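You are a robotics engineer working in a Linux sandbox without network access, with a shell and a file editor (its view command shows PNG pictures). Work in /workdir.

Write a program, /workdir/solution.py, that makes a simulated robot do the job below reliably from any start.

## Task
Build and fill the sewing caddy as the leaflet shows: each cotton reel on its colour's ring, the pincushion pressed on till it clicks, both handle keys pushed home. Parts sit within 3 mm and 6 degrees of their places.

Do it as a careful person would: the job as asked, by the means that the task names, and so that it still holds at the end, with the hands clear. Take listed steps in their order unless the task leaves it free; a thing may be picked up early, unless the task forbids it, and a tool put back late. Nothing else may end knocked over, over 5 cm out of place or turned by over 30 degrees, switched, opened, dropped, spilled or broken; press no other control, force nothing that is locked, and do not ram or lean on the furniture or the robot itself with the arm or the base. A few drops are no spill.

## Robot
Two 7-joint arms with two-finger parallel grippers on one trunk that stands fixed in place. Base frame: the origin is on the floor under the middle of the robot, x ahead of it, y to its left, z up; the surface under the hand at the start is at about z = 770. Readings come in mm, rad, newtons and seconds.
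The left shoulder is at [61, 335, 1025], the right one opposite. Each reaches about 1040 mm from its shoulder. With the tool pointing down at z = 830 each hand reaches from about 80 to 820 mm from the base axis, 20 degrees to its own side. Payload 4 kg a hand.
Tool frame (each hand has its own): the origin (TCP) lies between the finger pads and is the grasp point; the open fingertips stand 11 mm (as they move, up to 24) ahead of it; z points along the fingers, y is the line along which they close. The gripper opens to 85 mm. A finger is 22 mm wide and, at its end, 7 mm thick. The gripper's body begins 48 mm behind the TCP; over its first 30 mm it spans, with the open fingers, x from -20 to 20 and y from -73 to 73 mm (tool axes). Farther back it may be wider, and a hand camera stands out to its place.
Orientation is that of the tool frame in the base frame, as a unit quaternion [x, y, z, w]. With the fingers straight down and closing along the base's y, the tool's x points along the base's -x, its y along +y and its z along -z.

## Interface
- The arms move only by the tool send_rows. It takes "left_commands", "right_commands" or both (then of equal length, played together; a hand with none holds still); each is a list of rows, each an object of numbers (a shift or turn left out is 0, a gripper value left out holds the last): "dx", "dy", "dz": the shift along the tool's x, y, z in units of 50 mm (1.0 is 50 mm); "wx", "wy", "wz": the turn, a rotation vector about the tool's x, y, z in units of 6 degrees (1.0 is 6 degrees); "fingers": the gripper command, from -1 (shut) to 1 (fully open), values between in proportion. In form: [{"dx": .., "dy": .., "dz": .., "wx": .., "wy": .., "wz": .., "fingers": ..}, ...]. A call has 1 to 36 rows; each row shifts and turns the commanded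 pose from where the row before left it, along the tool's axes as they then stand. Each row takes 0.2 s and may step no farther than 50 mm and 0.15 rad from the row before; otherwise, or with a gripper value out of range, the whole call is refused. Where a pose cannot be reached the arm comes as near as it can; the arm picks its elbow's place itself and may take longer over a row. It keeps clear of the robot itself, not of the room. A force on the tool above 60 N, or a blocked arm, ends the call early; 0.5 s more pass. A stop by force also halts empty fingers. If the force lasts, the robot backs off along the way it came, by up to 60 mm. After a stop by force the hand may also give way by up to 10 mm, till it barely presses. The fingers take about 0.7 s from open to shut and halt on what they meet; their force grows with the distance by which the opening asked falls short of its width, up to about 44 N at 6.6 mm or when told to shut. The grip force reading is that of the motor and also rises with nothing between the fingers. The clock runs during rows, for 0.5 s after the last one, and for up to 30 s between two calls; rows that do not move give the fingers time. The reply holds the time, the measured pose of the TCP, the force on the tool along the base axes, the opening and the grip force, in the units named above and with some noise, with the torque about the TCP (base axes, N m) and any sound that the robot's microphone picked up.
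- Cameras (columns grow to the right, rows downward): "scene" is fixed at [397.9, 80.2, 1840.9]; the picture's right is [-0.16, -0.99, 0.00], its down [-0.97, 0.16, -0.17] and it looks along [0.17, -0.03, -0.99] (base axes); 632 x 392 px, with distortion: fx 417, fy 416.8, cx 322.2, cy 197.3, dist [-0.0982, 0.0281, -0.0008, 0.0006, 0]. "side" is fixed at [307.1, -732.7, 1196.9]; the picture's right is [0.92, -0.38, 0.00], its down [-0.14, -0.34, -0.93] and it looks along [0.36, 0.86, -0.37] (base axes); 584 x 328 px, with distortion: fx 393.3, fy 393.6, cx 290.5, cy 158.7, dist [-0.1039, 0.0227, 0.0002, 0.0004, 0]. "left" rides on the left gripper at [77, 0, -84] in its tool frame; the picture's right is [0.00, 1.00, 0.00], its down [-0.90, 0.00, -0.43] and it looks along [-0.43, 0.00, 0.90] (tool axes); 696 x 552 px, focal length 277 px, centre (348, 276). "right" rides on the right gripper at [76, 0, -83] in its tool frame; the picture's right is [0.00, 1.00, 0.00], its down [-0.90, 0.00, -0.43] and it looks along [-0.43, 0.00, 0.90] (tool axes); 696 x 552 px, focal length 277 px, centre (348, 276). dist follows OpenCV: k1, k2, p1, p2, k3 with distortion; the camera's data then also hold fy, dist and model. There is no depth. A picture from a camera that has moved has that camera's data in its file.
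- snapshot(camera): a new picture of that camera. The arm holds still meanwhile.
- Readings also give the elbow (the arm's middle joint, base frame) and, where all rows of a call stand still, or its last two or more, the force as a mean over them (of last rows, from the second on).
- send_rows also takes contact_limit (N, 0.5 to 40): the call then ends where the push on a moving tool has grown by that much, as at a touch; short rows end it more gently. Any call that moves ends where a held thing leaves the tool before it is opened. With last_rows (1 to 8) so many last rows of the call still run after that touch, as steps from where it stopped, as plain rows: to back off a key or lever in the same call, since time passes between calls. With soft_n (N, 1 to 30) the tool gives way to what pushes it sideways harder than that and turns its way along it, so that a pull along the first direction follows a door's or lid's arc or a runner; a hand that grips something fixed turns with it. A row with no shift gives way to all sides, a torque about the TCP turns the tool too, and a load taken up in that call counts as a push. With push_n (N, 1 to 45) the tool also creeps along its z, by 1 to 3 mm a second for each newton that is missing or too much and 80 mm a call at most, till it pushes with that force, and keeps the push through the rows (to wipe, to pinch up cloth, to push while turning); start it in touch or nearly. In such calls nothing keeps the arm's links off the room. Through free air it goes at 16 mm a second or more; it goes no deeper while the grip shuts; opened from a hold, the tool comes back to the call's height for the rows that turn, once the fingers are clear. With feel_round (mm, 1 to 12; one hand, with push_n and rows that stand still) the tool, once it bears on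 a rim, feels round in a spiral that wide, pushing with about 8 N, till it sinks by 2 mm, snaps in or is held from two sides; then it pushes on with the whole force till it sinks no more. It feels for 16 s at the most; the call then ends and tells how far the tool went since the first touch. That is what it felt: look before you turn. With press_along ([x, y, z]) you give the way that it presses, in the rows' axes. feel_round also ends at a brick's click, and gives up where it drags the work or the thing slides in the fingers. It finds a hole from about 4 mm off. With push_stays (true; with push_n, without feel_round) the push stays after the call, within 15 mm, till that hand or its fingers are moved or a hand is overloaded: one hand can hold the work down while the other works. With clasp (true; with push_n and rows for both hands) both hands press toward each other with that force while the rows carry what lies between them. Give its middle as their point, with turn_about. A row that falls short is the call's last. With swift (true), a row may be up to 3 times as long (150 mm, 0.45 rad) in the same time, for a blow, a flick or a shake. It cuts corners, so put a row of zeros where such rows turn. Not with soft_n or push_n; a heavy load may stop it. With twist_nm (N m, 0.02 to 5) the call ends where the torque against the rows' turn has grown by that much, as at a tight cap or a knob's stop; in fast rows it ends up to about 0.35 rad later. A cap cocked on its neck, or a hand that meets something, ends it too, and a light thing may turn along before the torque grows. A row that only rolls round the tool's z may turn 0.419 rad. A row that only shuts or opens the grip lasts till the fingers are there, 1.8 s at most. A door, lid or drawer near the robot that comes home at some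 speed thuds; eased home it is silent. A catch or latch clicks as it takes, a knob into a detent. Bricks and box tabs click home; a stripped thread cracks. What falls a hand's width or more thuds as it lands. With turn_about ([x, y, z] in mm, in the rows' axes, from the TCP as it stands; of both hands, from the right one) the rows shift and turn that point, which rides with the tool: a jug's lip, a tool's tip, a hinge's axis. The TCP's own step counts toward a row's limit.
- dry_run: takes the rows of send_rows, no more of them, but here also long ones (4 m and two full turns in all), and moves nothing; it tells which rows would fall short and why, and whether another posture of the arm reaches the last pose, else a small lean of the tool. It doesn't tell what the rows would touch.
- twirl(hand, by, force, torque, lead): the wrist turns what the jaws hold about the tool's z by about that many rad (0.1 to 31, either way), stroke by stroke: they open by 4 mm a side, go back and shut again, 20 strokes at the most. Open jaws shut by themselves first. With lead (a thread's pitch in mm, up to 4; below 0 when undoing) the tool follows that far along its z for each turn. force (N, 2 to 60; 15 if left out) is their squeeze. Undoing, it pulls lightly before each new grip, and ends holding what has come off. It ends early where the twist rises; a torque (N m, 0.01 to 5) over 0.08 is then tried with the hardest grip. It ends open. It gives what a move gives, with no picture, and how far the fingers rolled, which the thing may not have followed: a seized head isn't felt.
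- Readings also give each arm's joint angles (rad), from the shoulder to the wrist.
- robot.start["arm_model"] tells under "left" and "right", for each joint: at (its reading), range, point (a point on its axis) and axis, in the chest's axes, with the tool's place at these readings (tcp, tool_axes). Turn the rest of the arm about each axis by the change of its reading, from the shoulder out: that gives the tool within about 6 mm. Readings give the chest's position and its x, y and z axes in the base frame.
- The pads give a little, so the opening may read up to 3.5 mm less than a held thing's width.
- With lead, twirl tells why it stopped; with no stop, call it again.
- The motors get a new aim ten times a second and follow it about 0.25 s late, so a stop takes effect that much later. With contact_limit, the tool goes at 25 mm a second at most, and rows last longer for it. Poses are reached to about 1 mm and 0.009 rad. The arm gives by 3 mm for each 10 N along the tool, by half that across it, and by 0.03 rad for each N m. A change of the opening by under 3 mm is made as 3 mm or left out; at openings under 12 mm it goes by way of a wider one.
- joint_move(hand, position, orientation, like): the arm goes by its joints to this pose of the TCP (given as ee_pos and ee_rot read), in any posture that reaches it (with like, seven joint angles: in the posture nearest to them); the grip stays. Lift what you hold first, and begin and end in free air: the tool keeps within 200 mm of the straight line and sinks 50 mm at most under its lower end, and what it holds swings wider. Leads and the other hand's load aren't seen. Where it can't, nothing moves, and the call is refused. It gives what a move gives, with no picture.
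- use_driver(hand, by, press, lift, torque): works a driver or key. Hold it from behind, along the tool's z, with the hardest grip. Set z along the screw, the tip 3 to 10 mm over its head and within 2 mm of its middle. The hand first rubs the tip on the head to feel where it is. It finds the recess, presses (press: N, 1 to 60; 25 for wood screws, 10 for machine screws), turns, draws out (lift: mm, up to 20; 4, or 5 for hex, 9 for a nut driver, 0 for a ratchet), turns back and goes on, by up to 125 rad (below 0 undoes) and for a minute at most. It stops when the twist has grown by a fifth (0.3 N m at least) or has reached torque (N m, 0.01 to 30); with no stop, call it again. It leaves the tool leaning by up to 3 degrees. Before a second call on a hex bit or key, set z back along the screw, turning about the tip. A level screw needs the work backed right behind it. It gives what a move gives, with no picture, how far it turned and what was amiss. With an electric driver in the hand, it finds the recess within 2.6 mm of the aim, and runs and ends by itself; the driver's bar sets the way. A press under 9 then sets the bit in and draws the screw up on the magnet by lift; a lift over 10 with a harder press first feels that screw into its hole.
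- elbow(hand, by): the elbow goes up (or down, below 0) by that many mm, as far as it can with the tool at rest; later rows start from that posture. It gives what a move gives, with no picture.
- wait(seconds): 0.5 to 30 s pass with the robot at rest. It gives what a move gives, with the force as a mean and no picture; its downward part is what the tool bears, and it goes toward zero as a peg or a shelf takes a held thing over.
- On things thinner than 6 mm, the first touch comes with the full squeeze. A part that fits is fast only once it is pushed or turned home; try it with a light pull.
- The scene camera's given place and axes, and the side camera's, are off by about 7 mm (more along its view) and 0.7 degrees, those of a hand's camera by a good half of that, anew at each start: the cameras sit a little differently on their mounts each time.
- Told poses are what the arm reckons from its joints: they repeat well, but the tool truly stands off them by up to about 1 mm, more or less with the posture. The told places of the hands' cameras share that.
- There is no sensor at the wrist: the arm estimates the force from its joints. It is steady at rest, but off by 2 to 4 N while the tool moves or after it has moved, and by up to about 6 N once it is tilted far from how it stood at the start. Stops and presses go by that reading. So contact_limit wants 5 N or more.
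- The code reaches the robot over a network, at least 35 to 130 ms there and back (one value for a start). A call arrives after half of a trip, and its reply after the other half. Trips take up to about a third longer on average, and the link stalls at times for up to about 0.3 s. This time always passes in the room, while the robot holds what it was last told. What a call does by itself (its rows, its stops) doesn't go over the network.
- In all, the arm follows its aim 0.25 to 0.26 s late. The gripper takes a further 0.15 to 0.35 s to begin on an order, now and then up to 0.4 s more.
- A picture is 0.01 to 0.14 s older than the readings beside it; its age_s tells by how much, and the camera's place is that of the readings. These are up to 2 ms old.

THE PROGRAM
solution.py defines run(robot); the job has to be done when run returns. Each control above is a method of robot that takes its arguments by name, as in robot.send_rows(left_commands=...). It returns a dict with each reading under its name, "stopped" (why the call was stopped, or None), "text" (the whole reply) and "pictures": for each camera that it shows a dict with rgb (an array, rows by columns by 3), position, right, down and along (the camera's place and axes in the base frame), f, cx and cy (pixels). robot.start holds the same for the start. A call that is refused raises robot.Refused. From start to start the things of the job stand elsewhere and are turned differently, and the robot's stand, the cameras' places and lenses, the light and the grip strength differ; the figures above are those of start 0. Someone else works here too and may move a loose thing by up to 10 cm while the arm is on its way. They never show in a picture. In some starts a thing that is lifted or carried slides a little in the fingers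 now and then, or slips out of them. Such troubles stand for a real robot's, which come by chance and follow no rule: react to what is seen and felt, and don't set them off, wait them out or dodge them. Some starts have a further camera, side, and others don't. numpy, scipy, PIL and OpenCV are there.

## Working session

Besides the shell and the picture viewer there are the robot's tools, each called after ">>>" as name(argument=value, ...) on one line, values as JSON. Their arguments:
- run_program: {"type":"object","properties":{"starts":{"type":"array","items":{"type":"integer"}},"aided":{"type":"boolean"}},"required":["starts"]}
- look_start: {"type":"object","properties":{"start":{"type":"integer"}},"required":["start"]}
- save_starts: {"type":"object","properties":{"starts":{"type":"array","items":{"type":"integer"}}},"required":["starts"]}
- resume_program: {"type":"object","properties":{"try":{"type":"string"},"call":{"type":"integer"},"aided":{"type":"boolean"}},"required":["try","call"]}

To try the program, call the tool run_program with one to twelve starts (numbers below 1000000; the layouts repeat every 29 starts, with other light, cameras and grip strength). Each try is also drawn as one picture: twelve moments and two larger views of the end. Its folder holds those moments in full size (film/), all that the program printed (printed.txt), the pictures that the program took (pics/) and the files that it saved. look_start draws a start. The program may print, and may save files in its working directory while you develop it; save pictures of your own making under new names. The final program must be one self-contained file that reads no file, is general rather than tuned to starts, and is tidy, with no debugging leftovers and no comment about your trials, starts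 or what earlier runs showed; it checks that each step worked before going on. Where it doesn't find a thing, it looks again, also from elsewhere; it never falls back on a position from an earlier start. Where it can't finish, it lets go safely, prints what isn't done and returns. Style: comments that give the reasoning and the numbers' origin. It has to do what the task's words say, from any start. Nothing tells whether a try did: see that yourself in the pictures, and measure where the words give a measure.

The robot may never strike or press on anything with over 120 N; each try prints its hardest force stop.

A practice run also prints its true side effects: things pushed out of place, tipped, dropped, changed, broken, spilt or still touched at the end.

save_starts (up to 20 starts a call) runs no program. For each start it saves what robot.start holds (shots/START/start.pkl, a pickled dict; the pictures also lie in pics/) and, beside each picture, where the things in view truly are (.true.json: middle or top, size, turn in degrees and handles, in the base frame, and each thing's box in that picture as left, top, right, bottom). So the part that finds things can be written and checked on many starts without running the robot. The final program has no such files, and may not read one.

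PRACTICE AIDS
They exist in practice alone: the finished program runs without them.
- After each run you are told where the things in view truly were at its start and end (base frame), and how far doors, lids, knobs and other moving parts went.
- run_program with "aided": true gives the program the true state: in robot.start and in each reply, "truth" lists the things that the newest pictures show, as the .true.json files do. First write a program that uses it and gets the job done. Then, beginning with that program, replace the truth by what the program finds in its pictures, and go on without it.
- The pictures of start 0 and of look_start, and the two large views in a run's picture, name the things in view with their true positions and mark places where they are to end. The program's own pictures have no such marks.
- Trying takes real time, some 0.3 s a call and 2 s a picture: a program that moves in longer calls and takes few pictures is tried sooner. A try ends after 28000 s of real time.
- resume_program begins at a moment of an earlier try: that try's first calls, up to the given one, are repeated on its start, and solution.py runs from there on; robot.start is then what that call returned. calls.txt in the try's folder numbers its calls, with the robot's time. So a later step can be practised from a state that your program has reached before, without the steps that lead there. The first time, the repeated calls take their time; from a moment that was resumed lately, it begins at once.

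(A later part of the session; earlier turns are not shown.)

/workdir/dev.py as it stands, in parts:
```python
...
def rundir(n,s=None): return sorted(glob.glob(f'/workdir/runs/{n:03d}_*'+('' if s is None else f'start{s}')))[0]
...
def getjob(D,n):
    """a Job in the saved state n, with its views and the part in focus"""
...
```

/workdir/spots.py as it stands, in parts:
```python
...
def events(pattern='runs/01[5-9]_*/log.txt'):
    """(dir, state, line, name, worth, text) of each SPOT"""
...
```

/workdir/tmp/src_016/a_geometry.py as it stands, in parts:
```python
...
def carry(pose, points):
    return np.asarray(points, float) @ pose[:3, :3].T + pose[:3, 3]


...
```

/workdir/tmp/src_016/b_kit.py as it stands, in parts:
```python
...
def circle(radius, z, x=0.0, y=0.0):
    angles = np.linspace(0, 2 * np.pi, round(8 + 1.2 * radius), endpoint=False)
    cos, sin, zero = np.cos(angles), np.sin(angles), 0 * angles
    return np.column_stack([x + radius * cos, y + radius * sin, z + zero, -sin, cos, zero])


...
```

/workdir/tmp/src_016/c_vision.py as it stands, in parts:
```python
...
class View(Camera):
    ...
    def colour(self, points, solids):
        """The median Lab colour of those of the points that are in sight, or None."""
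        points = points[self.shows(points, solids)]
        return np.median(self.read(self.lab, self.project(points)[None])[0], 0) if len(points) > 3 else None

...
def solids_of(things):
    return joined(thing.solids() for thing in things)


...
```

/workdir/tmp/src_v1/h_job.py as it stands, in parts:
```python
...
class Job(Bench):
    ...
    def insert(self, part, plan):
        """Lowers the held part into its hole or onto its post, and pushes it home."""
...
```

```bash
cd /workdir; cat src/c_vision.py src/b_kit.py; cat tmp/ed.py; cat t11.py
```

```text
# ---------------------------------------------------------------- seeing

class Thing:
    """Something with a pose.  It rides on its parent: a rack, the base, a hand or nothing."""

    def __init__(self, name, shape, local, parent=None):
        self.name, self.shape, self.local, self.parent = name, shape, local, parent
        self.known = False
        self.doubted = False    # a picture missed it, but a second look found it nowhere else

    @property
    def pose(self):
        return self.local if self.parent is None else self.parent.pose @ self.local

    def put(self, pose, parent):
        self.parent = parent
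        self.local = pose if parent is None else inverse(parent.pose) @ pose

    def solids(self):
        return self.shape.solids.at(self.pose)

    def skin(self):
        return carry(self.pose, self.shape.skin)

    def middle(self):
        return carry(self.pose, self.shape.middle)


@dataclass
class Sighting:
    """Where the edge samples of one thing were found in one picture."""
    view: "View"
    thing: Thing
    points: np.ndarray      # in the thing's frame
    found: np.ndarray       # pixels
    normals: np.ndarray
    strength: np.ndarray    # 0 where there is no edge, 1 for a clear one


class Camera:
    """A hand camera at a tool pose.  Its own pose has x to the right, y down and z along the view."""

    parent = None

    def __init__(self, arm, tool_pose, robot):
        self.arm, self.tool, self.robot = arm, tool_pose, robot
        self.local = tool_pose @ arm.mount
        self.focal, self.centre, self.size = arm.lens

    @property
    def pose(self):
        return self.local

    @property
    def eye(self):
        return self.local[:3, 3]

    def project(self, points):
        seen = (points - self.eye) @ self.local[:3, :3]
        return seen[..., :2] / np.maximum(seen[..., 2:], 1) * self.focal + self.centre

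    def shows(self, points, solids):
        pixels = self.project(points)
        shown = np.all((pixels > 5) & (pixels < self.size - 6), 1)
        shown[shown] = ~solids.hide(self.eye, points[shown])
        # The robot's outline is a strong edge of its own: keep 1 mm off it.
        shown[shown] = ~self.robot.hide(self.eye, points[shown], grow=1.0)
        return shown

    def visible_edges(self, thing, solids):
        points, ways = thing.shape.samples(thing.pose, self.eye)
        # An edge that points at the camera has no direction in the picture.
        shown = self.shows(points, solids) & (np.abs(np.sum(unit(points - self.eye) * ways, 1)) < 0.97)
        return points[shown], ways[shown]


class View(Camera):
    """The picture that a hand's camera takes now."""

    def __init__(self, arm):
        super().__init__(arm, arm.pose, arm.solids() + arm.other.solids())
        rgb = arm.robot.snapshot(camera=arm.side)["pictures"][arm.side]["rgb"]
        self.rgb = rgb  #dev
        rgb = np.minimum(rgb / np.percentile(rgb, 99.8), 1).astype(np.float32)
        self.lab = cv2.GaussianBlur(cv2.cvtColor(rgb, cv2.COLOR_RGB2Lab), (0, 0), 0.6)
        keep_view(self)  #dev

    @staticmethod
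    def read(image, pixels):
        pixels = pixels.astype(np.float32)
        return cv2.remap(image, pixels[..., 0], pixels[..., 1], cv2.INTER_LINEAR)

    def sight(self, thing, solids, reach):
        """Looks across each edge sample, up to reach pixels either way, for a step in colour."""
        points, ways = self.visible_edges(thing, solids)
        if not len(points):
            return None
        pixels = self.project(points)
        along = unit(self.project(points + 0.1 * ways) - pixels)
        normals = np.column_stack([-along[:, 1], along[:, 0]])
        offsets = np.arange(-reach - 1, reach + 1.01, 0.25)
        across = pixels[:, None] + normals[:, None] * offsets[:, None]
        profile = sum(self.read(self.lab, across + k * along[:, None]) for k in (-1.5, -0.5, 0.5, 1.5))
        slope = np.linalg.norm(profile[:, 6:] - profile[:, :-6], axis=2) / 6    # Lab per pixel
        before, here, after, offsets = slope[:, :-2], slope[:, 1:-1], slope[:, 2:], offsets[4:-4]
        peaks = np.where((here >= after) & (here > before), here, 0)
        best = np.arange(len(points)), np.argmax(peaks * np.exp(-0.7 * (offsets / reach) ** 2), 1)
        bend = np.minimum(before[best] - 2 * here[best] + after[best], -1e-6)
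        offset = offsets[best[1]] + 0.125 * np.clip((before[best] - after[best]) / bend, -1, 1)
        # Wood grain and noise stay under about 1.2 a pixel; a plain edge has 5 or more.
        strength = np.clip((peaks[best] - 1.2) / 4, 0, 1)
        return Sighting(self, thing, carry(inverse(thing.pose), points),
                        pixels + normals * offset[:, None], normals, strength)

    def colour(self, points, solids):
        """The median Lab colour of those of the points that are in sight, or None."""
        points = points[self.shows(points, solids)]
        return np.median(self.read(self.lab, self.project(points)[None])[0], 0) if len(points) > 3 else None

    def edge_field(self, point, blur, known):
        """Each pixel's edge as a vector at twice its angle, so that either contrast counts alike.

        It is blurred by so many mm at the point.  Left out are the known things' own edges and
        whatever of the robot is nearer than the point.
        """
        depth = carry(inverse(self.pose), point)[2]
        gx, gy = (cv2.Sobel(self.lab, cv2.CV_32F, *order, scale=0.125) for order in ((1, 0), (0, 1)))
        vector = np.dstack([np.sum(gx * gx - gy * gy, 2), np.sum(2 * gx * gy, 2)])
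        power = np.linalg.norm(vector, axis=2, keepdims=True)
        vector *= np.clip((np.sqrt(power) - 1) / 4, 0, 1) / (power + 1e-6)
        coarse = np.stack(np.meshgrid(*[np.arange(2, n, 4) for n in self.size]), -1)
        rays = np.dstack([(coarse - self.centre) / self.focal, np.ones(coarse.shape[:2])])
        covered = self.robot.hide(self.eye, carry(self.pose, depth * rays.reshape(-1, 3)), grow=2.0)
        mask = cv2.resize(covered.reshape(coarse.shape[:2]).astype(np.uint8), tuple(self.size))
        solids = solids_of(known)
        for points, ways in (self.visible_edges(thing, solids) for thing in known):
            for a, b in zip(self.project(points - 4 * ways), self.project(points + 4 * ways)):
                cv2.line(mask, tuple(a.round().astype(int)), tuple(b.round().astype(int)), 1, 3)
        vector[mask > 0] = 0
        return cv2.GaussianBlur(vector, (0, 0), max(0.8, blur * self.focal / math.dist(self.eye, point)))

    def agreement(self, edges, points, ways):
        """How far an edge field has edges along these ways at these points, from -1 to 1."""
        pixels = self.project(points)
        vectors = self.read(edges, pixels)
        x, y = np.moveaxis(unit(self.project(points + ways) - pixels), -1, 0)
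        return (vectors[..., 0] * (y * y - x * x) - vectors[..., 1] * 2 * x * y).astype(np.float32)


@dataclass
class Freedom:
    """Lets a fit move things or views together, by about shift (mm) and turn (degrees).

    Both hold for the three axes of pivot, a frame given in the members' own.
    """
    members: list
    shift: tuple
    turn: tuple
    pivot: np.ndarray = field(default_factory=frame)
    moved: np.ndarray = field(default_factory=lambda: np.zeros(6))

    def spread(self):
        return np.concatenate([np.ones(3) * self.shift, np.ones(3) * np.radians(self.turn)]) + 1e-6

    def move(self, step):
        self.moved = self.moved + step
        for member in self.members:
            member.local = member.local @ self.pivot @ twist(step) @ inverse(self.pivot)


def solids_of(things):
    return joined(thing.solids() for thing in things)


def misfit(sighting):
    """The samples' places, their distances (pixels) from the edges and those distances' slopes."""
    view, normals = sighting.view, sighting.normals
    points = carry(sighting.thing.pose, sighting.points)
    seen = (points - view.eye) @ view.pose[:3, :3]
    errors = np.sum((view.project(points) - sighting.found) * normals, 1)
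    slopes = np.column_stack([normals, -np.sum(normals * seen[:, :2], 1) / seen[:, 2]])
    return points, errors, (slopes * view.focal / seen[:, 2:]) @ view.pose[:3, :3].T


def fit(views, things, freedoms, scene, reaches=(4, 2, 1.25)):
    """Moves what the freedoms allow until the things' edges lie on those in the pictures.

    The scene's things may hide edges.
    """
    spread = np.concatenate([freedom.spread() for freedom in freedoms])
    for reach in reaches:
        solids = solids_of(scene)
        sightings = [view.sight(thing, solids, reach) for view in views for thing in things]
        for _ in range(4):
            normal = np.diag(spread ** -2)
            pull = np.concatenate([freedom.moved for freedom in freedoms]) / spread ** 2
            for sighting in filter(None, sightings):
                points, errors, slopes = misfit(sighting)
                jacobian = np.zeros((len(points), len(freedoms), 6))
                for k, freedom in enumerate(freedoms):
                    for member, sign in ((sighting.view, -1), (sighting.thing, 1), (sighting.thing.parent, 1)):
                        if member in freedom.members:
                            pivot = member.pose @ freedom.pivot
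                            jacobian[:, k, :3] += sign * slopes @ pivot[:3, :3]
                            jacobian[:, k, 3:] += sign * np.cross(points - pivot[:3, 3], slopes) @ pivot[:3, :3]
                jacobian = jacobian.reshape(len(points), -1)
                # A sample is good to half a pixel; a Cauchy weight sets stray edges aside.
                weights = sighting.strength / (1 + (errors / (0.3 * reach)) ** 2) / 0.5 ** 2
                normal += (jacobian.T * weights) @ jacobian
                pull += jacobian.T @ (weights * errors)
            for freedom, step in zip(freedoms, -np.linalg.solve(normal, pull).reshape(-1, 6)):
                freedom.move(step)


@dataclass
class Match:
    score: float    # the share of the visible edge samples that the pictures bear out
    count: int      # their number

    @property
    def evidence(self):
        """By how many standard deviations the score beats chance, which gives 0.3 +- 0.4 a sample."""
        return math.sqrt(self.count) * (self.score - 0.3) / 0.4

    def __repr__(self): return "%.2f/%d" % (self.score, self.count)  #dev


def match(views, things, scene):
    solids = solids_of(scene)
    sightings = filter(None, [view.sight(thing, solids, 1.5) for view in views for thing in things])
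    borne = [np.minimum(2 * s.strength, 1) * np.exp(-(misfit(s)[1] / 0.9) ** 2) for s in sightings]
    borne = np.concatenate(borne + [[]])
    return Match(float(borne.mean()) if len(borne) else 0.0, len(borne))


def choose(views, group, poses, scene, *play):
    """Fits group[0] from each of the poses and leaves it at the best; the rest ride on it."""
    thing, best = group[0], None
    for pose in poses:
        thing.put(pose, thing.parent)
        fit(views, group, [Freedom([thing], *play)], scene)
        found = match(views, group, scene)
        if best is None or found.evidence > best[0].evidence:
            best = found, thing.local
    found, thing.local = best
    return found


def lengthwise(thing):
    """The thing's pose shifted along its length, of which its long edges say nothing."""
    along = np.eye(3)[np.argmax(np.ptp(thing.shape.skin, axis=0))]
    return [thing.pose @ frame(*shift * along) for shift in sorted(range(-21, 22, 3), key=abs)]


def search(fields, group, plane, rest, span, step, yaws, count):
    """The likeliest poses of group[0] as it slides and turns in a plane, the best first.

    The poses tried are plane @ frame(x, y, yaw=yaw) @ rest with x and y within span; the rest of
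    the group rides on the first.  The fields are pairs of a view and its edge field.
    """
    thing, before = group[0], group[0].local
    thing.put(plane @ rest, thing.parent)
    radius = max(np.linalg.norm(carry(inverse(plane) @ t.pose, t.shape.skin)[:, :2], axis=1).max() for t in group)
    cells, border = np.ceil(np.array(span) / step).astype(int), math.ceil(radius / step) + 1
    grid = np.stack(np.meshgrid(*[np.arange(-n, n + 1) * step for n in cells + border], 0, indexing="ij"), -1)
    grid = carry(plane, grid[:, :, 0])
    scores = np.zeros((len(yaws), *(2 * cells + 1)), np.float32)
    for view, edges in fields:
        maps = {}
        for score, yaw in zip(scores, yaws):
            thing.put(plane @ frame(yaw=yaw) @ rest, thing.parent)
            points, ways = map(np.vstack, zip(*[t.shape.samples(t.pose, view.eye) for t in group]))
            shown = np.flatnonzero(~solids_of(group).hide(view.eye, points))
            shown = shown[::len(shown) // 250 + 1]
            places = np.round(carry(inverse(plane), points[shown]) / step).astype(int)
            # One map for each height over the plane and each edge direction; a sample's part in
            # the score of all places is then a shifted copy of its map.
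            for (i, j, level), way in zip(places, np.round(3 * ways[shown] @ plane[:3, :3])):
                way = max(tuple(way), tuple(-way))
                if (level, way) not in maps:
                    maps[level, way] = view.agreement(edges, grid + level * step * plane[:3, 2], plane[:3, :3] @ way)
                score += maps[level, way][border + i:, border + j:][:score.shape[0], :score.shape[1]] / len(shown)
    thing.local = before
    poses = []
    for _ in range(count):
        k, i, j = np.unravel_index(np.argmax(scores), scores.shape)
        poses.append(plane @ frame((i - cells[0]) * step, (j - cells[1]) * step, yaw=yaws[k]) @ rest)
        scores[max(k - 2, 0):k + 3, max(i - 3, 0):i + 4, max(j - 3, 0):j + 4] = -np.inf
    return poses


def lean(fields, thing, middle, eye):
    """The best pose for a thing that looks from the eye as it does now, but needn't lie flat.

    Middle is a level frame in the thing's middle.  The ends of its x axis slide along their
    lines of sight, and the other views tell how far.
    """
    half = np.ptp(carry(inverse(middle), thing.skin())[:, 0]) / 2
    rises = np.arange(-33, 46, 3.0)[:, None]
    near, far = (end + rises * (eye - end) / (eye - end)[2] for end in carry(middle, [(-half, 0, 0), (half, 0, 0)]))
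    near, far = np.repeat(near, len(rises), 0), np.tile(far, (len(rises), 1))
    along = unit(far - near)
    across = unit(np.cross(UP, along))
    moves = np.tile(np.eye(4), (len(along), 1, 1))
    moves[:, :3] = np.stack([along, across, np.cross(along, across), (near + far) / 2], -1)
    moves = moves @ inverse(middle)
    turns, scores = moves[:, :3, :3].transpose(0, 2, 1), np.zeros(len(moves))
    for view, edges in fields:
        points, ways = view.visible_edges(thing, thing.solids())
        if len(points):
            scores += view.agreement(edges, points @ turns + moves[:, None, :3, 3], ways @ turns).sum(1)
    return moves[np.argmax(scores)] @ thing.pose


# ---------------------------------------------------------------- shapes
# An edge is a list of samples: place (3 numbers) and direction (3 numbers).

def line(a, b):
    a, b = np.array(a, float), np.array(b, float)
    length = np.linalg.norm(b - a)
    # Samples keep off the corners, where the picture's edge bends.
    trim = min(2.0, 0.3 * length) / length
    along = np.linspace(trim, 1 - trim, max(2, round(1.6 * length ** 0.6)))[:, None]
    return np.hstack([a + along * (b - a), np.tile((b - a) / length, (len(along), 1))])


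def outline(corners):
    return np.vstack([line(a, b) for a, b in zip(corners, corners[1:] + corners[:1])])


def rectangle(x0, x1, y0, y1, z):
    return outline([(x0, y0, z), (x1, y0, z), (x1, y1, z), (x0, y1, z)])


def block(x0, x1, y0, y1, z0, z1):
    posts = [line((x, y, z0), (x, y, z1)) for x in (x0, x1) for y in (y0, y1)]
    return np.vstack(posts + [rectangle(x0, x1, y0, y1, z) for z in (z0, z1)])


def circle(radius, z, x=0.0, y=0.0):
    angles = np.linspace(0, 2 * np.pi, round(8 + 1.2 * radius), endpoint=False)
    cos, sin, zero = np.cos(angles), np.sin(angles), 0 * angles
    return np.column_stack([x + radius * cos, y + radius * sin, z + zero, -sin, cos, zero])


@dataclass(eq=False)
class Shape:
    """What a thing looks like and the room it takes, in its own frame."""
    solids: Solids
    edges: list
    flanks: list = field(default_factory=list)    # round sides: (radius, z, radius, z)
    domes: list = field(default_factory=list)     # ellipsoids: (radius, half height, z)

    def __post_init__(self):
        self.edges = np.vstack(self.edges)
        self.skin = self.solids.skin(4.0)
        self.middle = (self.skin.min(0) + self.skin.max(0)) / 2

    def samples(self, pose, eye):
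        """Edge samples in the room, with the outlines of round sides as the eye sees them."""
        edges = [self.edges]
        x, y, z = carry(inverse(pose), eye)
        for r0, z0, r1, z1 in self.flanks:
            # A cone's outline lies where the eye's tangents touch it at the eye's own height.
            share = (r0 + (r1 - r0) * (z - z0) / (z1 - z0)) / math.hypot(x, y)
            for side in (-1, 1) if abs(share) < 0.85 else ():
                angle = math.atan2(y, x) + side * math.acos(share)
                cos, sin = math.cos(angle), math.sin(angle)
                edges.append(line((r0 * cos, r0 * sin, z0), (r1 * cos, r1 * sin, z1)))
        for radius, half, middle in self.domes:
            # Scaled to a ball of radius 1, a dome's outline is a circle.
            scale = np.array([radius, radius, half])
            seen = np.array([x, y, z - middle]) / scale
            ring = circle(radius, 0) / [radius, radius, 1, 1, 1, 1]
            axes = strut((0, 0, 0), seen, 1, 1).poses[0, :3, :3].T
            points = (ring[:, :3] @ axes * math.sqrt(1 - 1 / (seen @ seen)) + seen / (seen @ seen)) * scale
            edges.append(np.hstack([points + middle * UP, unit(ring[:, 3:] @ axes * scale)]))
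        edges = np.vstack(edges)
        return carry(pose, edges[:, :3]), edges[:, 3:] @ pose[:3, :3].T


# The kit's dimensions, measured in close pictures of it.  A part's frame lies in the middle of
# its foot with z up; that of the base or of a rack in the middle of its top face.
RING_X, RING_Y = (96, 48, 0, -48, -96), 47.0
POST_Y, POCKET_FLOOR, MORTISE_X, SLOT_X = -36.4, -16.0, 122.2, 36.3
SHOULDER_Z = 120 - 26    # an upright's shoulders over the base: its length less the mortise's depth

BASE = Shape(
    box(-140, 140, -78, 78, -36, -16) + box(-140, 140, -4.1, 78, -17, 0)
    + box(-140, 140, -78, -68.7, -17, 0) + box(104, 140, -78, 0, -17, 0)
    + box(-140, -104, -78, 0, -17, 0)
    + joined(cylinder(4.2, -17, top, x, POST_Y) for x, top in ((71, 14), (0, -1), (-71, -8.5))),
    [block(-140, 140, -78, 78, -36, 0), rectangle(-104, 104, -68.7, -4.1, 0)]
    + [circle(radius, 0, x, RING_Y) for x in RING_X for radius in (20.5, 12.3)]
    + [rectangle(x - 7.2, x + 7.2, -17.3, 16.7, 0) for x in (-MORTISE_X, MORTISE_X)])

REEL_RACK = Shape(box(-110, 110, -130, 130, -24, 0), [block(-110, 110, -130, 130, -24, 0)])
WOOD_RACK = Shape(
    box(-100, 100, -130, 130, -26, 0) + box(44, 92, -86, -74, 0, 10) + box(44, 92, 74, 86, 0, 10),
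    [block(-100, 100, -130, 130, -26, 0)]
    + [rectangle(x - 7.2, x + 7.2, 68, 102, 0) for x in (-70, -10)])

DIVIDER = Shape(box(-2.5, 2.5, -36.5, 36.5, 0, 36), [block(-2.5, 2.5, -36.5, 36.5, 0, 36)])
RIBBON = Shape(cylinder(22.2, 0, 2) + cylinder(21.2, 1, 23) + cylinder(22.2, 22, 24),
               [circle(*ring) for ring in ((22.2, 0), (21.2, 2), (21.2, 22), (22.2, 24), (6.2, 0), (6.2, 24))],
               [(21.2, 2, 21.2, 22)])
THIMBLE = Shape(cylinder(9.6, 0, 8) + cylinder(8.4, 7, 16) + cylinder(6.8, 15, 23),
                [circle(10.2, 0), circle(6.8, 23)], [(10.2, 0, 7.8, 21)])
CUSHION = Shape(cylinder(19.5, 0, 2) + cylinder(21.4, 0.8, 24.5) + cylinder(18, 24, 38) + cylinder(10, 37, 43.5),
                [circle(21.4, 0.8), circle(21.4, 24.5), circle(4.4, 0)], [(21.4, 0.8, 21.4, 24.5)], [(21, 14.2, 30)])
# Only its rounded ends tell how far along a pin lies, so their outlines count twice.
PIN = Shape(cylinder(3, 1.2, 83.8), [np.empty((0, 6))], [(3, 2, 3, 83)], [(2.8, 1.3, 1.3), (2.8, 1.3, 83.7)] * 2)
REEL = Shape(cylinder(15, 0.5, 5) + cylinder(13.7, 0, 52) + cylinder(15, 47, 51.5),
             [circle(*ring) for ring in ((15, 0.8), (13.7, 5), (13.7, 47), (15, 51.2), (5.5, 0), (5.5, 52))],
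             [(13.7, 5, 13.7, 47)])
# Where to read the colour of a ring, round a reel's seat, and that of a reel's thread.
RING, THREAD = circle(16.4, 0)[:, :3], np.vstack([circle(13.8, z)[:, :3] for z in (15, 28)])
UPRIGHT = Shape(
    box(-6, 6, -16, 16, 0, 120) + box(-6, 6, -10, 10, 119, 150),
    [rectangle(-6, 6, -16, 16, 0), rectangle(-4.5, 4.5, -8.5, 8.5, 150)]
    + [line((x, y, 0), (x, y, 120)) for x in (-6, 6) for y in (-16, 16)]
    + [line((x, y, 120), (x, y, 148)) for x in (-6, 6) for y in (-10, 10)]
    + [rectangle(-6, 6, 10 * side, 16 * side, 120) for side in (-1, 1)]
    + [outline([(x, -4.3, 132), (x, 4.3, 132), (x, 4.3, 138.5), (x, -4.3, 138.5)]) for x in (-6, 6)])
BAR = Shape(box(-148, 148, -17, 17, 0, 12),
            [block(-148, 148, -17, 17, 0, 12)]
            + [rectangle(x - 6.3, x + 6.3, -10.3, 10.3, 12) for x in (-122, 122)])
# The key's frame lies under the middle of its head; the shank points along x.
KEY = Shape(box(-8, 8, -8, 8, 0, 15) + box(7, 28, -4, 4, 0, 6) + box(27, 32, -2.5, 2.5, 1.5, 4.5),
            [block(-8, 8, -8, 8, 0, 15), line((32, -2.5, 3), (32, 2.5, 3))]
            + [line((8, y, z), (28, y, z)) for y in (-4, 4) for z in (0, 6)])


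def fingertip(width):
    """How far the fingertips stand ahead of the TCP: 11 mm open, 24 shut, on a 57.5 mm link."""
    return math.sqrt(57.5 ** 2 - (width / 2 - 5.7) ** 2) - 33


def hand_solids(width):
    """The gripper at this opening with its cameras and the wrist, in the tool frame."""
    pad, tip = width / 2, fingertip(width)
    swing = math.radians(40) - math.asin((pad - 5.7) / 57.5)
    crank = 30.6 + 31.7 * math.cos(swing - 0.12), -83.5 + 31.7 * math.sin(swing - 0.12)
    parts = [box(-15, 15, -17, 17, -70, -48), box(-15, 15, -37, 37, -105, -58),
             cylinder(38, -150, -102), cylinder(42, -330, -149), box(-56, -33, -16, 16, -125, -82),
             box(62, 100, -14, 14, -118, -86), box(38, 70, -8, 8, -128, -104),
             box(38, 84, -47, 47, -168, -135)]
    for side in (-1, 1):
        knuckle = np.array([0, side * (pad + 25.5), tip - 51])
        elbow = np.array([0, side * crank[0], crank[1]])
        overhang = 4 * unit(knuckle - elbow)
        parts += [box(-11, 11, side * pad, side * (pad + 7), tip - 37.5, tip),
                  box(-7.5, 7.5, side * (pad + 6), side * (pad + 13), tip - 45, tip - 6),
                  strut((0, side * (pad + 10), tip - 33), knuckle, 7.5, 6),
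                  strut(knuckle + overhang, elbow - overhang, 13.5, 6),
                  strut(elbow, (0, side * 30.6, -83.5), 8, 6),
                  strut((0, side * (pad + 7.5), tip - 40), (0, side * 13.2, -77.5), 19.5, 6)]
    return joined(parts)


def sub(f,a,b,n=1):
    s=open('/workdir/src/'+f).read(); assert s.count(a)>=1,(f,a)
    assert n==0 or s.count(a)==n,(f,a,s.count(a))
    open('/workdir/src/'+f,'w').write(s.replace(a,b))
def span(f,a,b,new):
    """replace from marker a up to (not including) marker b"""
    s=open('/workdir/src/'+f).read(); assert s.count(a)==1,(f,a,s.count(a)); i=s.index(a); j=s.index(b,i+1) if b else len(s)
    open('/workdir/src/'+f,'w').write(s[:i]+new+s[j:])
import dev,re
from dev import *
from t15 import chain
# t11.py RUN START STATE ...: recognise again (STATE>1000 or negative: log line)
dev.log=lambda *a:print(*a) if a[0]=='SPOT' else None
a=list(map(int,sys.argv[1:]));ims=[]
for r,s,n in zip(a[::3],a[1::3],a[2::3]):
    if n<0:
        L=open(rundir(r,s)+'/log.txt').read().split('\n')[:-n]
        n=next(k for k in [int(l.split()[1]) for l in L if l.startswith('   view')][::-1] if glob.glob(rundir(r,s)+'/s%03d.pkl'%k))
    j,V,p=getjob(rundir(r,s),n);t=time.time()
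    c=np.append(p.middle()[:2],790);p.known=False
    print(s,n,j.recognise(p,V,c,120,.48),time.time()-t);p.known=True
    ims+=[overlay(v,v.rgb,[p],j.things,s=3,pad=25) for v in V]
    print(chain(j,p))
tile(ims,'tmp/o.png',W=1500)
```

```bash
cd /workdir; cat L R; W=170 ./L 17 57 'pincushion' | head -40; cat dev.py | head -80
```

```text
#!/bin/bash
# L run start [pattern] : the log without per-call lines
f=$(printf "runs/%03d_start%s/log.txt" $1 $2); grep -n -v '^   \.\|^   view' $f | grep -E "${3:-.}" | cut -c1-${W:-220}
#!/bin/bash
# R run start from to : raw log lines
f=$(printf "runs/%03d_start%s/log.txt" $1 $2); sed -n "$3,$4p" $f | sed -e "s/{'contact_limit': \([0-9]*\)}/c\1/; s/the commanded pose is now the measured one//; s/  */ /g" | cut -c1-${W:-230}
270:===== pincushion
271:plan pincushion left tilt 10 w 43 cost 1.4 head -59 
276:review pincushion 0.68/67 (-71.88 -95.41 0.02 | 20.00 -0.00 0.00)
280:review pincushion 0.54/93 (-71.99 -95.30 0.11 | 18.88 0.02 0.01)
284:GRIP pincushion 42.8 [-0.32  0.02 -0.14]
286:DROPPING pincushion 2
290:TROUBLE the pincushion slipped out of the left hand call 176
298:   spot pincushion 0.44/165 5.1 gap -1.3 0  None (484.36 -120.33 791.76 | 7.89 -0.01 -0.00)
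299:   spot pincushion 0.52/176 7.2 gap 1.2 0 lean None (479.57 -119.98 806.63 | 7.00 0.45 3.48)
300:   spot pincushion 0.55/175 8.4 gap 1.3 0 lean None (480.17 -120.38 810.13 | 7.42 1.77 3.93)
301:   spot pincushion 0.57/174 8.8 gap 1.4 0 lean None (478.63 -119.52 801.93 | 7.86 -1.16 2.22)
302:   spot pincushion 0.55/175 8.3 gap 0.2 2  None (479.49 -119.48 791.94 | 11.79 -0.01 0.02)
303:   spot pincushion 0.56/171 8.0 gap 1.1 2 lean None (479.56 -119.28 793.26 | 7.70 0.55 2.75)
304:   spot pincushion 0.57/173 8.3 gap 1.2 2 lean None (479.77 -119.56 794.84 | 0.06 1.21 2.17)
305:SPOT pincushion 8.8 0.57/174 (478.63 -119.52 801.93 | 7.86 -1.16 2.22) 0 None
306:plan pincushion right tilt 7 w 43 cost 1.6 head 38 
309:review pincushion 0.70/67 (479.02 -118.83 780.24 | 38.75 -2.13 1.30)
312:review pincushion 0.47/83 (479.82 -117.97 780.26 | 38.80 -2.12 1.31)
318:GRIP pincushion 42.4 [ 0.69  0.61 -0.22]
326:line_up pincushion base (558.65 31.60 806.37 | -134.90 -0.06 -0.04) [0.81/280, 0.73/430] held (-0.16 0.89 -0.10 | 2.18 0.00 -0.08) [0.37/74, 0.55/44]
329:DOWN pincushion 1 [ 0.31  0.84 17.04] short 0
331:TROUBLE the pincushion met something over its seat call 201
336:line_up pincushion base (558.62 31.60 806.58 | -134.96 -0.10 -0.05) [0.80/268, 0.74/429] held (0.19 -0.01 0.05 | 0.88 0.00 -0.05) [0.35/71, 0.50/46]
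341:DOWN pincushion 2 [ 2.8   2.67 16.74] short 0
343:TROUBLE the pincushion met something over its seat call 209
347:line_up pincushion base (558.88 31.76 806.30 | -134.82 -0.08 -0.06) [0.81/266, 0.74/432] held (0.04 -0.54 0.01 | 3.42 0.00 -0.07) [0.39/77, 0.50/45]
350:DOWN pincushion 3 [ 0.47 -0.29 17.35] short 0
352:TROUBLE the pincushion met something over its seat call 215
356:line_up pincushion base (558.65 31.66 806.56 | -134.91 -0.06 -0.06) [0.81/257, 0.74/416] held (0.33 -0.03 0.05 | 1.98 -0.02 -0.12) [0.38/77, 0.50/48]
359:DOWN pincushion 4 [ 0.64 -0.16 16.98] short 0
361:TROUBLE the pincushion met something over its seat call 221
368:line_up pincushion base (558.65 31.66 806.56 | -134.91 -0.06 -0.06) [0.28/42, 0.64/279] held (-0.10 0.05 -0.26 | 3.86 -0.01 -0.11) [0.60/75, 0.38/50]
372:line_up pincushion base (558.65 31.66 806.56 | -134.91 -0.06 -0.06) [0.26/41, 0.61/525] held (-0.12 0.15 0.03 | 0.31 -0.03 -0.09) [0.61/75, 0.45/55]
377:line_up pincushion base (558.65 31.66 806.56 | -134.91 -0.06 -0.06) [0.22/37, 0.60/262] held (0.28 -0.26 0.02 | 0.26 -0.02 -0.05) [0.61/75, 0.38/51]
381:line_up pincushion base (558.65 31.66 806.56 | -134.91 -0.06 -0.06) [0.22/37, 0.62/514] held (-0.20 0.20 0.00 | -0.24 -0.02 -0.06) [0.61/75, 0.45/57]
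386:plan pincushion right tilt 10 w 43 cost 1.0 head 60 
389:review pincushion 0.34/67 (420.79 241.14 770.02 | 60.02 -0.00 -0.00)
392:review pincushion 0.26/93 (420.55 241.24 770.00 | 60.02 0.01 0.00)
393:TROUBLE the pincushion isn't where it was call 245
401:   spot pincushion 0.60/249 11.7 gap 12.8 0 lean None (421.12 241.83 805.34 | 7.69 0.78 2.29)
# offline helpers: loads the program's parts into one namespace
import glob,pickle,sys,time,json
for _f in sorted(glob.glob('/workdir/src/[a-y]_*.py')): exec(compile(open(_f).read(),_f,'exec'))
np.set_printoptions(suppress=True,precision=2,linewidth=170)
def load(f): return pickle.load(open(f,'rb'))
from ef import tile
def gamma(im,g=.7): return np.clip((im/255.)**g*1.15*255,0,255).astype(np.uint8)
def overlay(view,rgb,things,scene,crop=None,s=2,pad=25):
    sol=solids_of(scene);S=[x for x in (view.sight(t,sol,1.5) for t in things) if x]
    if crop is None:
        u=np.vstack([view.project(carry(t.pose,t.shape.skin)) for t in things[:1]])
        lo=np.clip(u.min(0)-pad,0,view.size-20).astype(int);hi=np.clip(u.max(0)+pad,lo+20,view.size).astype(int);crop=(lo[1],hi[1],lo[0],hi[0])
    im=cv2.resize(gamma(rgb[crop[0]:crop[1],crop[2]:crop[3],::-1]),None,fx=s,fy=s,interpolation=cv2.INTER_CUBIC)
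    for x in S:
        P,e,_=misfit(x)
        for p,ee,k in zip((view.project(P)-[crop[2],crop[0]]+.5)*s-.5,e,x.strength):
            cv2.circle(im,(int(round(p[0])),int(round(p[1]))),1,(0,255,0) if k>.2 and abs(ee)<.7 else (0,0,255),-1)
    return im
def log(*a): print(*[round(x,2) if isinstance(x,float) else x for x in a])
def show(T): return "(%.2f %.2f %.2f | %.2f %.2f %.2f)" % (*T[:3, 3], *Rotation.from_matrix(T[:3, :3]).as_euler('ZYX', degrees=True))
def keep_view(v): pass
def keep_state(*a): pass
class _A:
    lens=(276.8,np.array([347.5,275.5]),np.array([696,552]));mount=np.eye(4)
def piclist(D): return sorted([f for f in glob.glob(D+'/pics/*.png') if f.endswith(('left.png','right.png')) and not f.split('/')[-1].startswith('000_')],key=lambda f:int(f.split('/')[-1].split('_')[0]))
def getview(D,n):
    d=load(f'{D}/v{n:03d}.pkl');v=View.__new__(View);Camera.__init__(v,_A,d['tool'],Solids(*d['robot']));v.local=d['local'];v.side=d['side'];v.width=d['width'];v.number=n
    v.rgb=cv2.imdecode(d['png'],1) if 'png' in d else cv2.imread(piclist(D)[n])[:,:,::-1].copy();rgb=np.minimum(v.rgb/np.percentile(v.rgb,99.8),1).astype(np.float32);v.lab=cv2.GaussianBlur(cv2.cvtColor(rgb,cv2.COLOR_RGB2Lab),(0,0),.6);return v
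def getstate(D,n):
    d=load(f'{D}/s{n:03d}.pkl');V=[]
    for k,l in d['views']: v=getview(D,k);v.local=l;V.append(v)
    T=[Thing(a,globals()[b],c) for a,b,c,_ in d['things']]
    for t,(_,_,c,p) in zip(T,d['things']):
        t.holder=p if isinstance(p,str) else None
        if isinstance(p,int): t.put(c,T[p])
    p=T[d['part']] if d['part'] is not None else None
    if 'more' in d: T=[t for t,m in zip(T,d['more']) if m['known'] or t is p]
    return V,T,p
def rundir(n,s=None): return sorted(glob.glob(f'/workdir/runs/{n:03d}_*'+('' if s is None else f'start{s}')))[0]
class Rb:
    def __init__(s,k): s.start=load(f'/workdir/shots/{k%29}/start.pkl')
def getjob(D,n):
    """a Job in the saved state n, with its views and the part in focus"""
    d=load(f'{D}/s{n:03d}.pkl' if n>=0 else f'{D}/x{-n:03d}.pkl');j=Job(Rb(int(D.split('start')[-1])));T=[j.base,*j.racks,*j.parts]
    for t,(_,_,pose,par),m in zip(T,d['things'],d['more']):
        t.put(pose,T[par] if isinstance(par,int) else None);t.known=m['known']
        if 'seat' in m: t.seat,t.done,t.rest,t.tint=m['seat'],m['done'],t.kind.rests[m['rest']],m.get('tint');t.origin=m['origin'] and (m['origin'][0],t.kind.rests[m['origin'][1]])
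    j.fixed=Solids(*d['fixed']);V=[]
    for a,m in zip(j.arms,d['arms']): a.mount=m['mount']
    for k,l in d['views']: v=getview(D,k);v.local=l;V.append(v)
    return j,V,T[d['part']]
```

```bash
cd /workdir; W=150 ./L 17 65 'TROUBLE|DROPP|=====|GAVE' | tail -32 | head -22; echo; W=150 ./L 17 63 'TROUBLE|DROPP|CAUGHT|PRESSED pin |PUSHED' | head -30
```

```text
202:===== ribbon spool
217:DROPPING ribbon spool 4
221:TROUBLE the ribbon spool slipped out of the right hand call 107
266:===== thimble
283:DROPPING thimble 11
287:TROUBLE the thimble slipped out of the left hand call 147
369:===== pincushion
415:===== pin
434:DROPPING pin 8
438:TROUBLE the pin slipped out of the right hand call 253
472:TROUBLE the pin isn't where it was call 267
521:TROUBLE no hand can take the pin as it lies call 285
522:===== pin
645:===== pin
677:===== pin
710:===== pin
745:===== pin
753:TROUBLE the pin isn't where it was call 395
812:===== reel
830:DROPPING reel 3
834:TROUBLE the reel slipped out of the right hand call 451
881:===== reel

188:DROPPING ribbon spool 3
192:TROUBLE the ribbon spool slipped out of the left hand call 121
251:DROPPING thimble 7
255:TROUBLE the thimble slipped out of the left hand call 161
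355:DROPPING pincushion 6
359:TROUBLE the pincushion slipped out of the left hand call 233
426:PRESSED pin 9 -0.86 [ 0.2 -3.2  9. ]
435:PUSHED pin 14 -4.06 [ 1.1 -1.1 14.2]
468:PRESSED pin 9 -0.66 [-0.2 -2.7  8.7]
500:PRESSED pin 9 -1.7 [ 1.3 -3.   8.8]
521:DROPPING pin 3
525:TROUBLE the pin slipped out of the right hand call 341
561:CAUGHT [ 0.16  0.53 18.93]
564:PRESSED pin 9 17.06 [ 1.9 -0.7  8.3]
573:PUSHED pin 14 -26.75 [ 2.2 -0.1  3.3]
578:TROUBLE the pin won't go home call 376
593:TROUBLE the fingers closed to 0.0 mm on the pin call 386
633:PRESSED pin 9 -0.77 [-0.6 -0.5  8.8]
669:PRESSED pin 9 -2.38 [-0.7 -2.9  7.5]
829:DROPPING reel 3
833:TROUBLE the reel slipped out of the left hand call 545
933:DROPPING upright 2
937:TROUBLE the upright slipped out of the left hand call 613
```

```bash
cd /workdir; cat spots.py; sed -n 1,40p t15.py
```

```text
import dev,re,os
from dev import *
dev.log=lambda *a:None
def events(pattern='runs/01[5-9]_*/log.txt'):
    """(dir, state, line, name, worth, text) of each SPOT"""
    out=[]
    for f in sorted(glob.glob(pattern)):
        D='/workdir/'+f[:-8];views=[]
        for i,l in enumerate(open(f),1):
            if '017_start57' in D and i>500: break
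            if l.startswith('   view'): views.append(int(l.split()[1]))
            m=re.match(r'SPOT (\D+) ([\d.]+) ',l)
            if m:
                n=next(n for n in views[::-1] if os.path.exists(f'{D}/s{n:03d}.pkl'))
                out.append((D,n,i,m[1],float(m[2]),l.strip()))
    return out
def crop(j,V,p,label,R=45,S=210):
    v=max(V,key=lambda v:len(v.visible_edges(p,p.solids())[0]));P=p.middle();u=np.clip(v.project(P),R,v.size-R).astype(int)
    im=cv2.resize(gamma(v.rgb[u[1]-R:u[1]+R,u[0]-R:u[0]+R,::-1]),(S,S),interpolation=cv2.INTER_CUBIC)
    cv2.putText(im,label,(2,14),0,.5,(255,255,255),1);return im
if __name__=='__main__':
    ims=[]
    for D,n,i,name,worth,l in events():
        if name==sys.argv[1] and worth>3:
            j,V,p=getjob(D,n);ims.append(crop(j,V,p,f'{D.split("/")[-1][1:].replace("start","")} s{n} r{p.kind.rests.index(p.rest)}'))
    tile(ims,'tmp/o.png',W=1270)
# t15.py RUN START STATE ...: follow the planner's chain of relays
import dev
from dev import *
dev.log=lambda *a:None
def chain(j,p):
    out=[];t=time.time()
    for _ in range(5):
        pl=j.plan(p,p.pose,p.rest,j.seating(p)) or j.plan_relay(p)
        if not pl: b=j.blocker(p);out.append(f'NONE({b and b.name})');break
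        la=pl.target.landings[pl.arm,pl.grasp]
        out.append('%s w%g p%g %.0f>%.0f c%.0f r%d%s'%(pl.arm.side[0],pl.grasp.width,pl.grasp.play,tilt_of(pl.pick@pl.grasp.pose),tilt_of(la.goal@pl.grasp.pose),pl.cost,p.kind.rests.index(pl.target.rest),' SEAT s%g'%la.short if pl.target.seated else ' @%.0f,%.0f'%tuple(la.goal[:2,3])))
        if pl.target.seated: break
        p.put(la.goal,None);p.rest=pl.target.rest
    return out,time.time()-t
if __name__=='__main__':
  a=list(map(int,sys.argv[1:]))
  for r,s,n in zip(a[::3],a[1::3],a[2::3]):
    if n>1000:
        L=open(rundir(r,s)+'/log.txt').read().split('\n')[:n]
        n=next(k for k in [int(l.split()[1]) for l in L if l.startswith('   view')][::-1] if glob.glob(rundir(r,s)+'/s%03d.pkl'%k))
    j,V,p=getjob(rundir(r,s),n);p.known=True
    print(s,n,p.name,p.kind.rests.index(p.rest),*chain(j,p))
```

```bash
cd /workdir; W=150 ./L 17 65 'TROUBLE' | tail -22; cat runs/017_start65/printed.txt | tail -5; cat > tmp/c1.py <<'E'
import sys; sys.path.insert(0,'/workdir')
from spots import *
DOME=np.vstack([circle(r,z)[:,:3] for r,z in ((18.5,37.5),(10.5,43.6))])
FOOT=np.vstack([circle(21.6,12)[:,:3],circle(14,-0.2)[:,:3]])
def col(j,V,p,pts):
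    f=[v.colour(carry(p.pose,pts),solids_of(j.things+[p])) for v in V];f=[x for x in f if x is not None]
    if not f: return None
    L,a,b=np.median(f,0);return np.round([L,a,b]),np.array([a,b])/max(math.hypot(a,b),.7*L,1)
for D,n,i,name,worth,l in events():
    if name=='pincushion' and worth>3:
        j,V,p=getjob(D,n);print(D[-11:],n,'r',p.kind.rests.index(p.rest),worth,col(j,V,p,DOME),col(j,V,p,FOOT))
for s in (50,56,61,62,63,64,66,67):
    D=rundir(17,s)
    for f in sorted(glob.glob(D+'/s*.pkl'))[:20]:
        j,V,p=getjob(D,int(f[-7:-4]))
        if p.name=='pincushion': print(s,'ref',col(j,V,p,DOME),col(j,V,p,FOOT));break
E
python3 tmp/c1.py | sed 's/array//g'
```

```text
173:TROUBLE there is no clear way for the right hand call 96
175:TROUBLE there is no clear way for the right hand call 96
177:TROUBLE there is no clear way for the right hand call 96
179:TROUBLE there is no clear way for the right hand call 96
182:TROUBLE there is no clear way for the right hand call 96
184:TROUBLE there is no clear way for the right hand call 96
186:TROUBLE there is no clear way for the right hand call 96
188:TROUBLE there is no clear way for the right hand call 96
190:TROUBLE there is no clear way for the right hand call 96
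192:TROUBLE there is no clear way for the right hand call 96
194:TROUBLE there is no clear way for the right hand call 96
196:TROUBLE there is no clear way for the right hand call 96
198:TROUBLE there is no clear way for the right hand call 96
200:TROUBLE there is no clear way for the right hand call 96
221:TROUBLE the ribbon spool slipped out of the right hand call 107
287:TROUBLE the thimble slipped out of the left hand call 147
438:TROUBLE the pin slipped out of the right hand call 253
472:TROUBLE the pin isn't where it was call 267
521:TROUBLE no hand can take the pin as it lies call 285
753:TROUBLE the pin isn't where it was call 395
834:TROUBLE the reel slipped out of the right hand call 451
937:TROUBLE the reel slipped out of the right hand call 516
Trouble: no hand can take the pin as it lies
Trouble: the pin isn't where it was
Trouble: the reel slipped out of the right hand
Trouble: the reel slipped out of the right hand
Not done: divider
015_start33 65 r 0 10.2 (([39., 35., 22.], dtype=float32), ([0.852, 0.523], dtype=float32)) (([39.,  7., 22.], dtype=float32), ([0.263, 0.82 ], dtype=float32))
015_start34 126 r 1 4.3 (([45., -3.,  4.], dtype=float32), ([-0.089,  0.12 ], dtype=float32)) (([42., -4., -2.], dtype=float32), ([-0.131, -0.076], dtype=float32))
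015_start34 149 r 1 6.7 (([33., -1.,  9.], dtype=float32), ([-0.052,  0.384], dtype=float32)) (([37., -2.,  2.], dtype=float32), ([-0.073,  0.079], dtype=float32))
015_start34 170 r 1 4.6 (([44., -3.,  3.], dtype=float32), ([-0.088,  0.111], dtype=float32)) (([40., -4., -3.], dtype=float32), ([-0.129, -0.09 ], dtype=float32))
015_start41 27 r 0 12.0 (([35., 32., 20.], dtype=float32), ([0.849, 0.529], dtype=float32)) (([33.,  4., 12.], dtype=float32), ([0.154, 0.522], dtype=float32))
015_start41 81 r 1 6.2 (([33.,  9., 18.], dtype=float32), ([0.403, 0.774], dtype=float32)) (([37., 36., 18.], dtype=float32), ([0.898, 0.44 ], dtype=float32))
015_start41 95 r 1 10.1 (([59., 14., 13.], dtype=float32), ([0.348, 0.321], dtype=float32)) (([33.,  9., 21.], dtype=float32), ([0.386, 0.921], dtype=float32))
015_start42 73 r 1 7.4 (([36., 15., 26.], dtype=float32), ([0.486, 0.874], dtype=float32)) (([42.,  7., 17.], dtype=float32), ([0.24 , 0.583], dtype=float32))
015_start43 74 r 0 13.6 (([36., 36., 24.], dtype=float32), ([0.829, 0.56 ], dtype=float32)) (([40.,  9., 24.], dtype=float32), ([0.321, 0.874], dtype=float32))
016_start50 40 r 0 11.0 (([36., 35., 22.], dtype=float32), ([0.85 , 0.526], dtype=float32)) (([40.,  6., 21.], dtype=float32), ([0.198, 0.751], dtype=float32))
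017_start56 45 r 0 14.3 (([36., 43., 35.], dtype=float32), ([0.779, 0.627], dtype=float32)) (([27., 16., 21.], dtype=float32), ([0.604, 0.797], dtype=float32))
017_start57 53 r 0 8.8 (([37.,  9., 22.], dtype=float32), ([0.351, 0.851], dtype=float32)) (([38.,  7., 19.], dtype=float32), ([0.249, 0.693], dtype=float32))
017_start57 76 r 2 11.8 (([41.,  3., 21.], dtype=float32), ([0.092, 0.715], dtype=float32)) (([34.,  9., 23.], dtype=float32), ([0.383, 0.924], dtype=float32))
017_start61 54 r 1 15.3 (([60.,  9.,  4.], dtype=float32), ([0.221, 0.092], dtype=float32)) (([25., 11., 17.], dtype=float32), ([0.552, 0.834], dtype=float32))
017_start62 55 r 0 9.8 (([37., 35., 23.], dtype=float32), ([0.843, 0.539], dtype=float32)) (([34.,  4., 17.], dtype=float32), ([0.19 , 0.709], dtype=float32))
017_start63 37 r 0 13.9 (([40., 36., 23.], dtype=float32), ([0.844, 0.536], dtype=float32)) (([42.,  4., 12.], dtype=float32), ([0.138, 0.414], dtype=float32))
017_start63 71 r 1 14.8 (([36., 20., 28.], dtype=float32), ([0.59 , 0.807], dtype=float32)) (([44.,  6., 17.], dtype=float32), ([0.186, 0.564], dtype=float32))
017_start66 45 r 0 15.0 (([36., 33., 22.], dtype=float32), ([0.831, 0.556], dtype=float32)) (([20.,  9., 14.], dtype=float32), ([0.546, 0.838], dtype=float32))
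017_start67 55 r 0 9.7 (([36., 31., 17.], dtype=float32), ([0.881, 0.474], dtype=float32)) (([20.,  6., 13.], dtype=float32), ([0.422, 0.906], dtype=float32))
56 ref (([34., 37., 33.], dtype=float32), ([0.749, 0.663], dtype=float32)) (([24., 14., 15.], dtype=float32), ([0.666, 0.746], dtype=float32))
63 ref (([64.,  6., 22.], dtype=float32), ([0.138, 0.489], dtype=float32)) (([39., 11., 13.], dtype=float32), ([0.405, 0.472], dtype=float32))
66 ref (([39., 31., 26.], dtype=float32), ([0.766, 0.643], dtype=float32)) (([57.,  8.,  1.], dtype=float32), ([0.207, 0.014], dtype=float32))
```

```bash
cd /workdir; sed -i 's/^DOME=.*/DOME=np.vstack([circle(r,z)[:,:3] for r,z in ((18.1,31),(13,38.1),(10.1,40))])/' tmp/c1.py; sed -i 's/return np.round(\[L,a,b\]),np.array.*/return "L%.0f a%.0f b%.0f n%d"%(L,a,b,len(f))/' tmp/c1.py; python3 tmp/c1.py | sed 's/array//g'; ./R 17 65 160 175
```

```text
015_start33 65 r 0 10.2 L37 a40 b23 n2 L39 a7 b22 n3
015_start34 126 r 1 4.3 L45 a-3 b3 n1 L42 a-4 b-2 n1
015_start34 149 r 1 6.7 L33 a-2 b9 n3 L37 a-2 b2 n3
015_start34 170 r 1 4.6 L44 a-3 b3 n1 L40 a-4 b-3 n1
015_start41 27 r 0 12.0 L34 a39 b20 n3 L33 a4 b12 n3
015_start41 81 r 1 6.2 L36 a6 b16 n2 L37 a36 b18 n3
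015_start41 95 r 1 10.1 L42 a32 b12 n3 L33 a9 b21 n3
015_start42 73 r 1 7.4 L29 a30 b23 n3 L42 a7 b17 n3
015_start43 74 r 0 13.6 L33 a41 b25 n3 L40 a9 b24 n3
016_start50 40 r 0 11.0 L34 a37 b21 n3 L40 a6 b21 n3
017_start56 45 r 0 14.3 L35 a46 b34 n3 L27 a16 b21 n3
017_start57 53 r 0 8.8 L37 a9 b22 n2 L38 a7 b19 n2
017_start57 76 r 2 11.8 None L34 a9 b23 n3
017_start61 54 r 1 15.3 L39 a23 b9 n3 L25 a11 b17 n3
017_start62 55 r 0 9.8 L36 a40 b23 n3 L34 a4 b17 n3
017_start63 37 r 0 13.9 L40 a40 b21 n3 L42 a4 b12 n3
017_start63 71 r 1 14.8 L33 a35 b26 n3 L44 a6 b17 n3
017_start66 45 r 0 15.0 L35 a38 b22 n3 L20 a9 b14 n3
017_start67 55 r 0 9.7 L34 a37 b18 n3 L20 a6 b13 n3
56 ref L32 a44 b33 n1 L24 a14 b15 n1
63 ref L63 a5 b19 n1 L39 a11 b13 n1
66 ref L37 a43 b26 n1 L57 a8 b1 n1
plan divider left tilt 10 w 5 cost 1.3 head 0 
TROUBLE there is no clear way for the right hand call 96
plan divider left tilt 10 w 5 cost 1.3 head 0 
TROUBLE there is no clear way for the right hand call 96
plan divider left tilt 10 w 5 cost 1.3 head 0 
TROUBLE there is no clear way for the right hand call 96
plan divider left tilt 10 w 5 cost 1.3 head 0 
TROUBLE there is no clear way for the right hand call 96
plan divider left tilt 10 w 5 cost 1.3 head 0 
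TROUBLE there is no clear way for the right hand call 96
plan divider left tilt 10 w 5 cost 1.3 head 0 
TROUBLE there is no clear way for the right hand call 96
plan divider left tilt 10 w 5 cost 1.3 head 0 
TROUBLE there is no clear way for the right hand call 96
plan divider left tilt 10 w 5 cost 1.3 head 0 
TROUBLE there is no clear way for the right hand call 96
```

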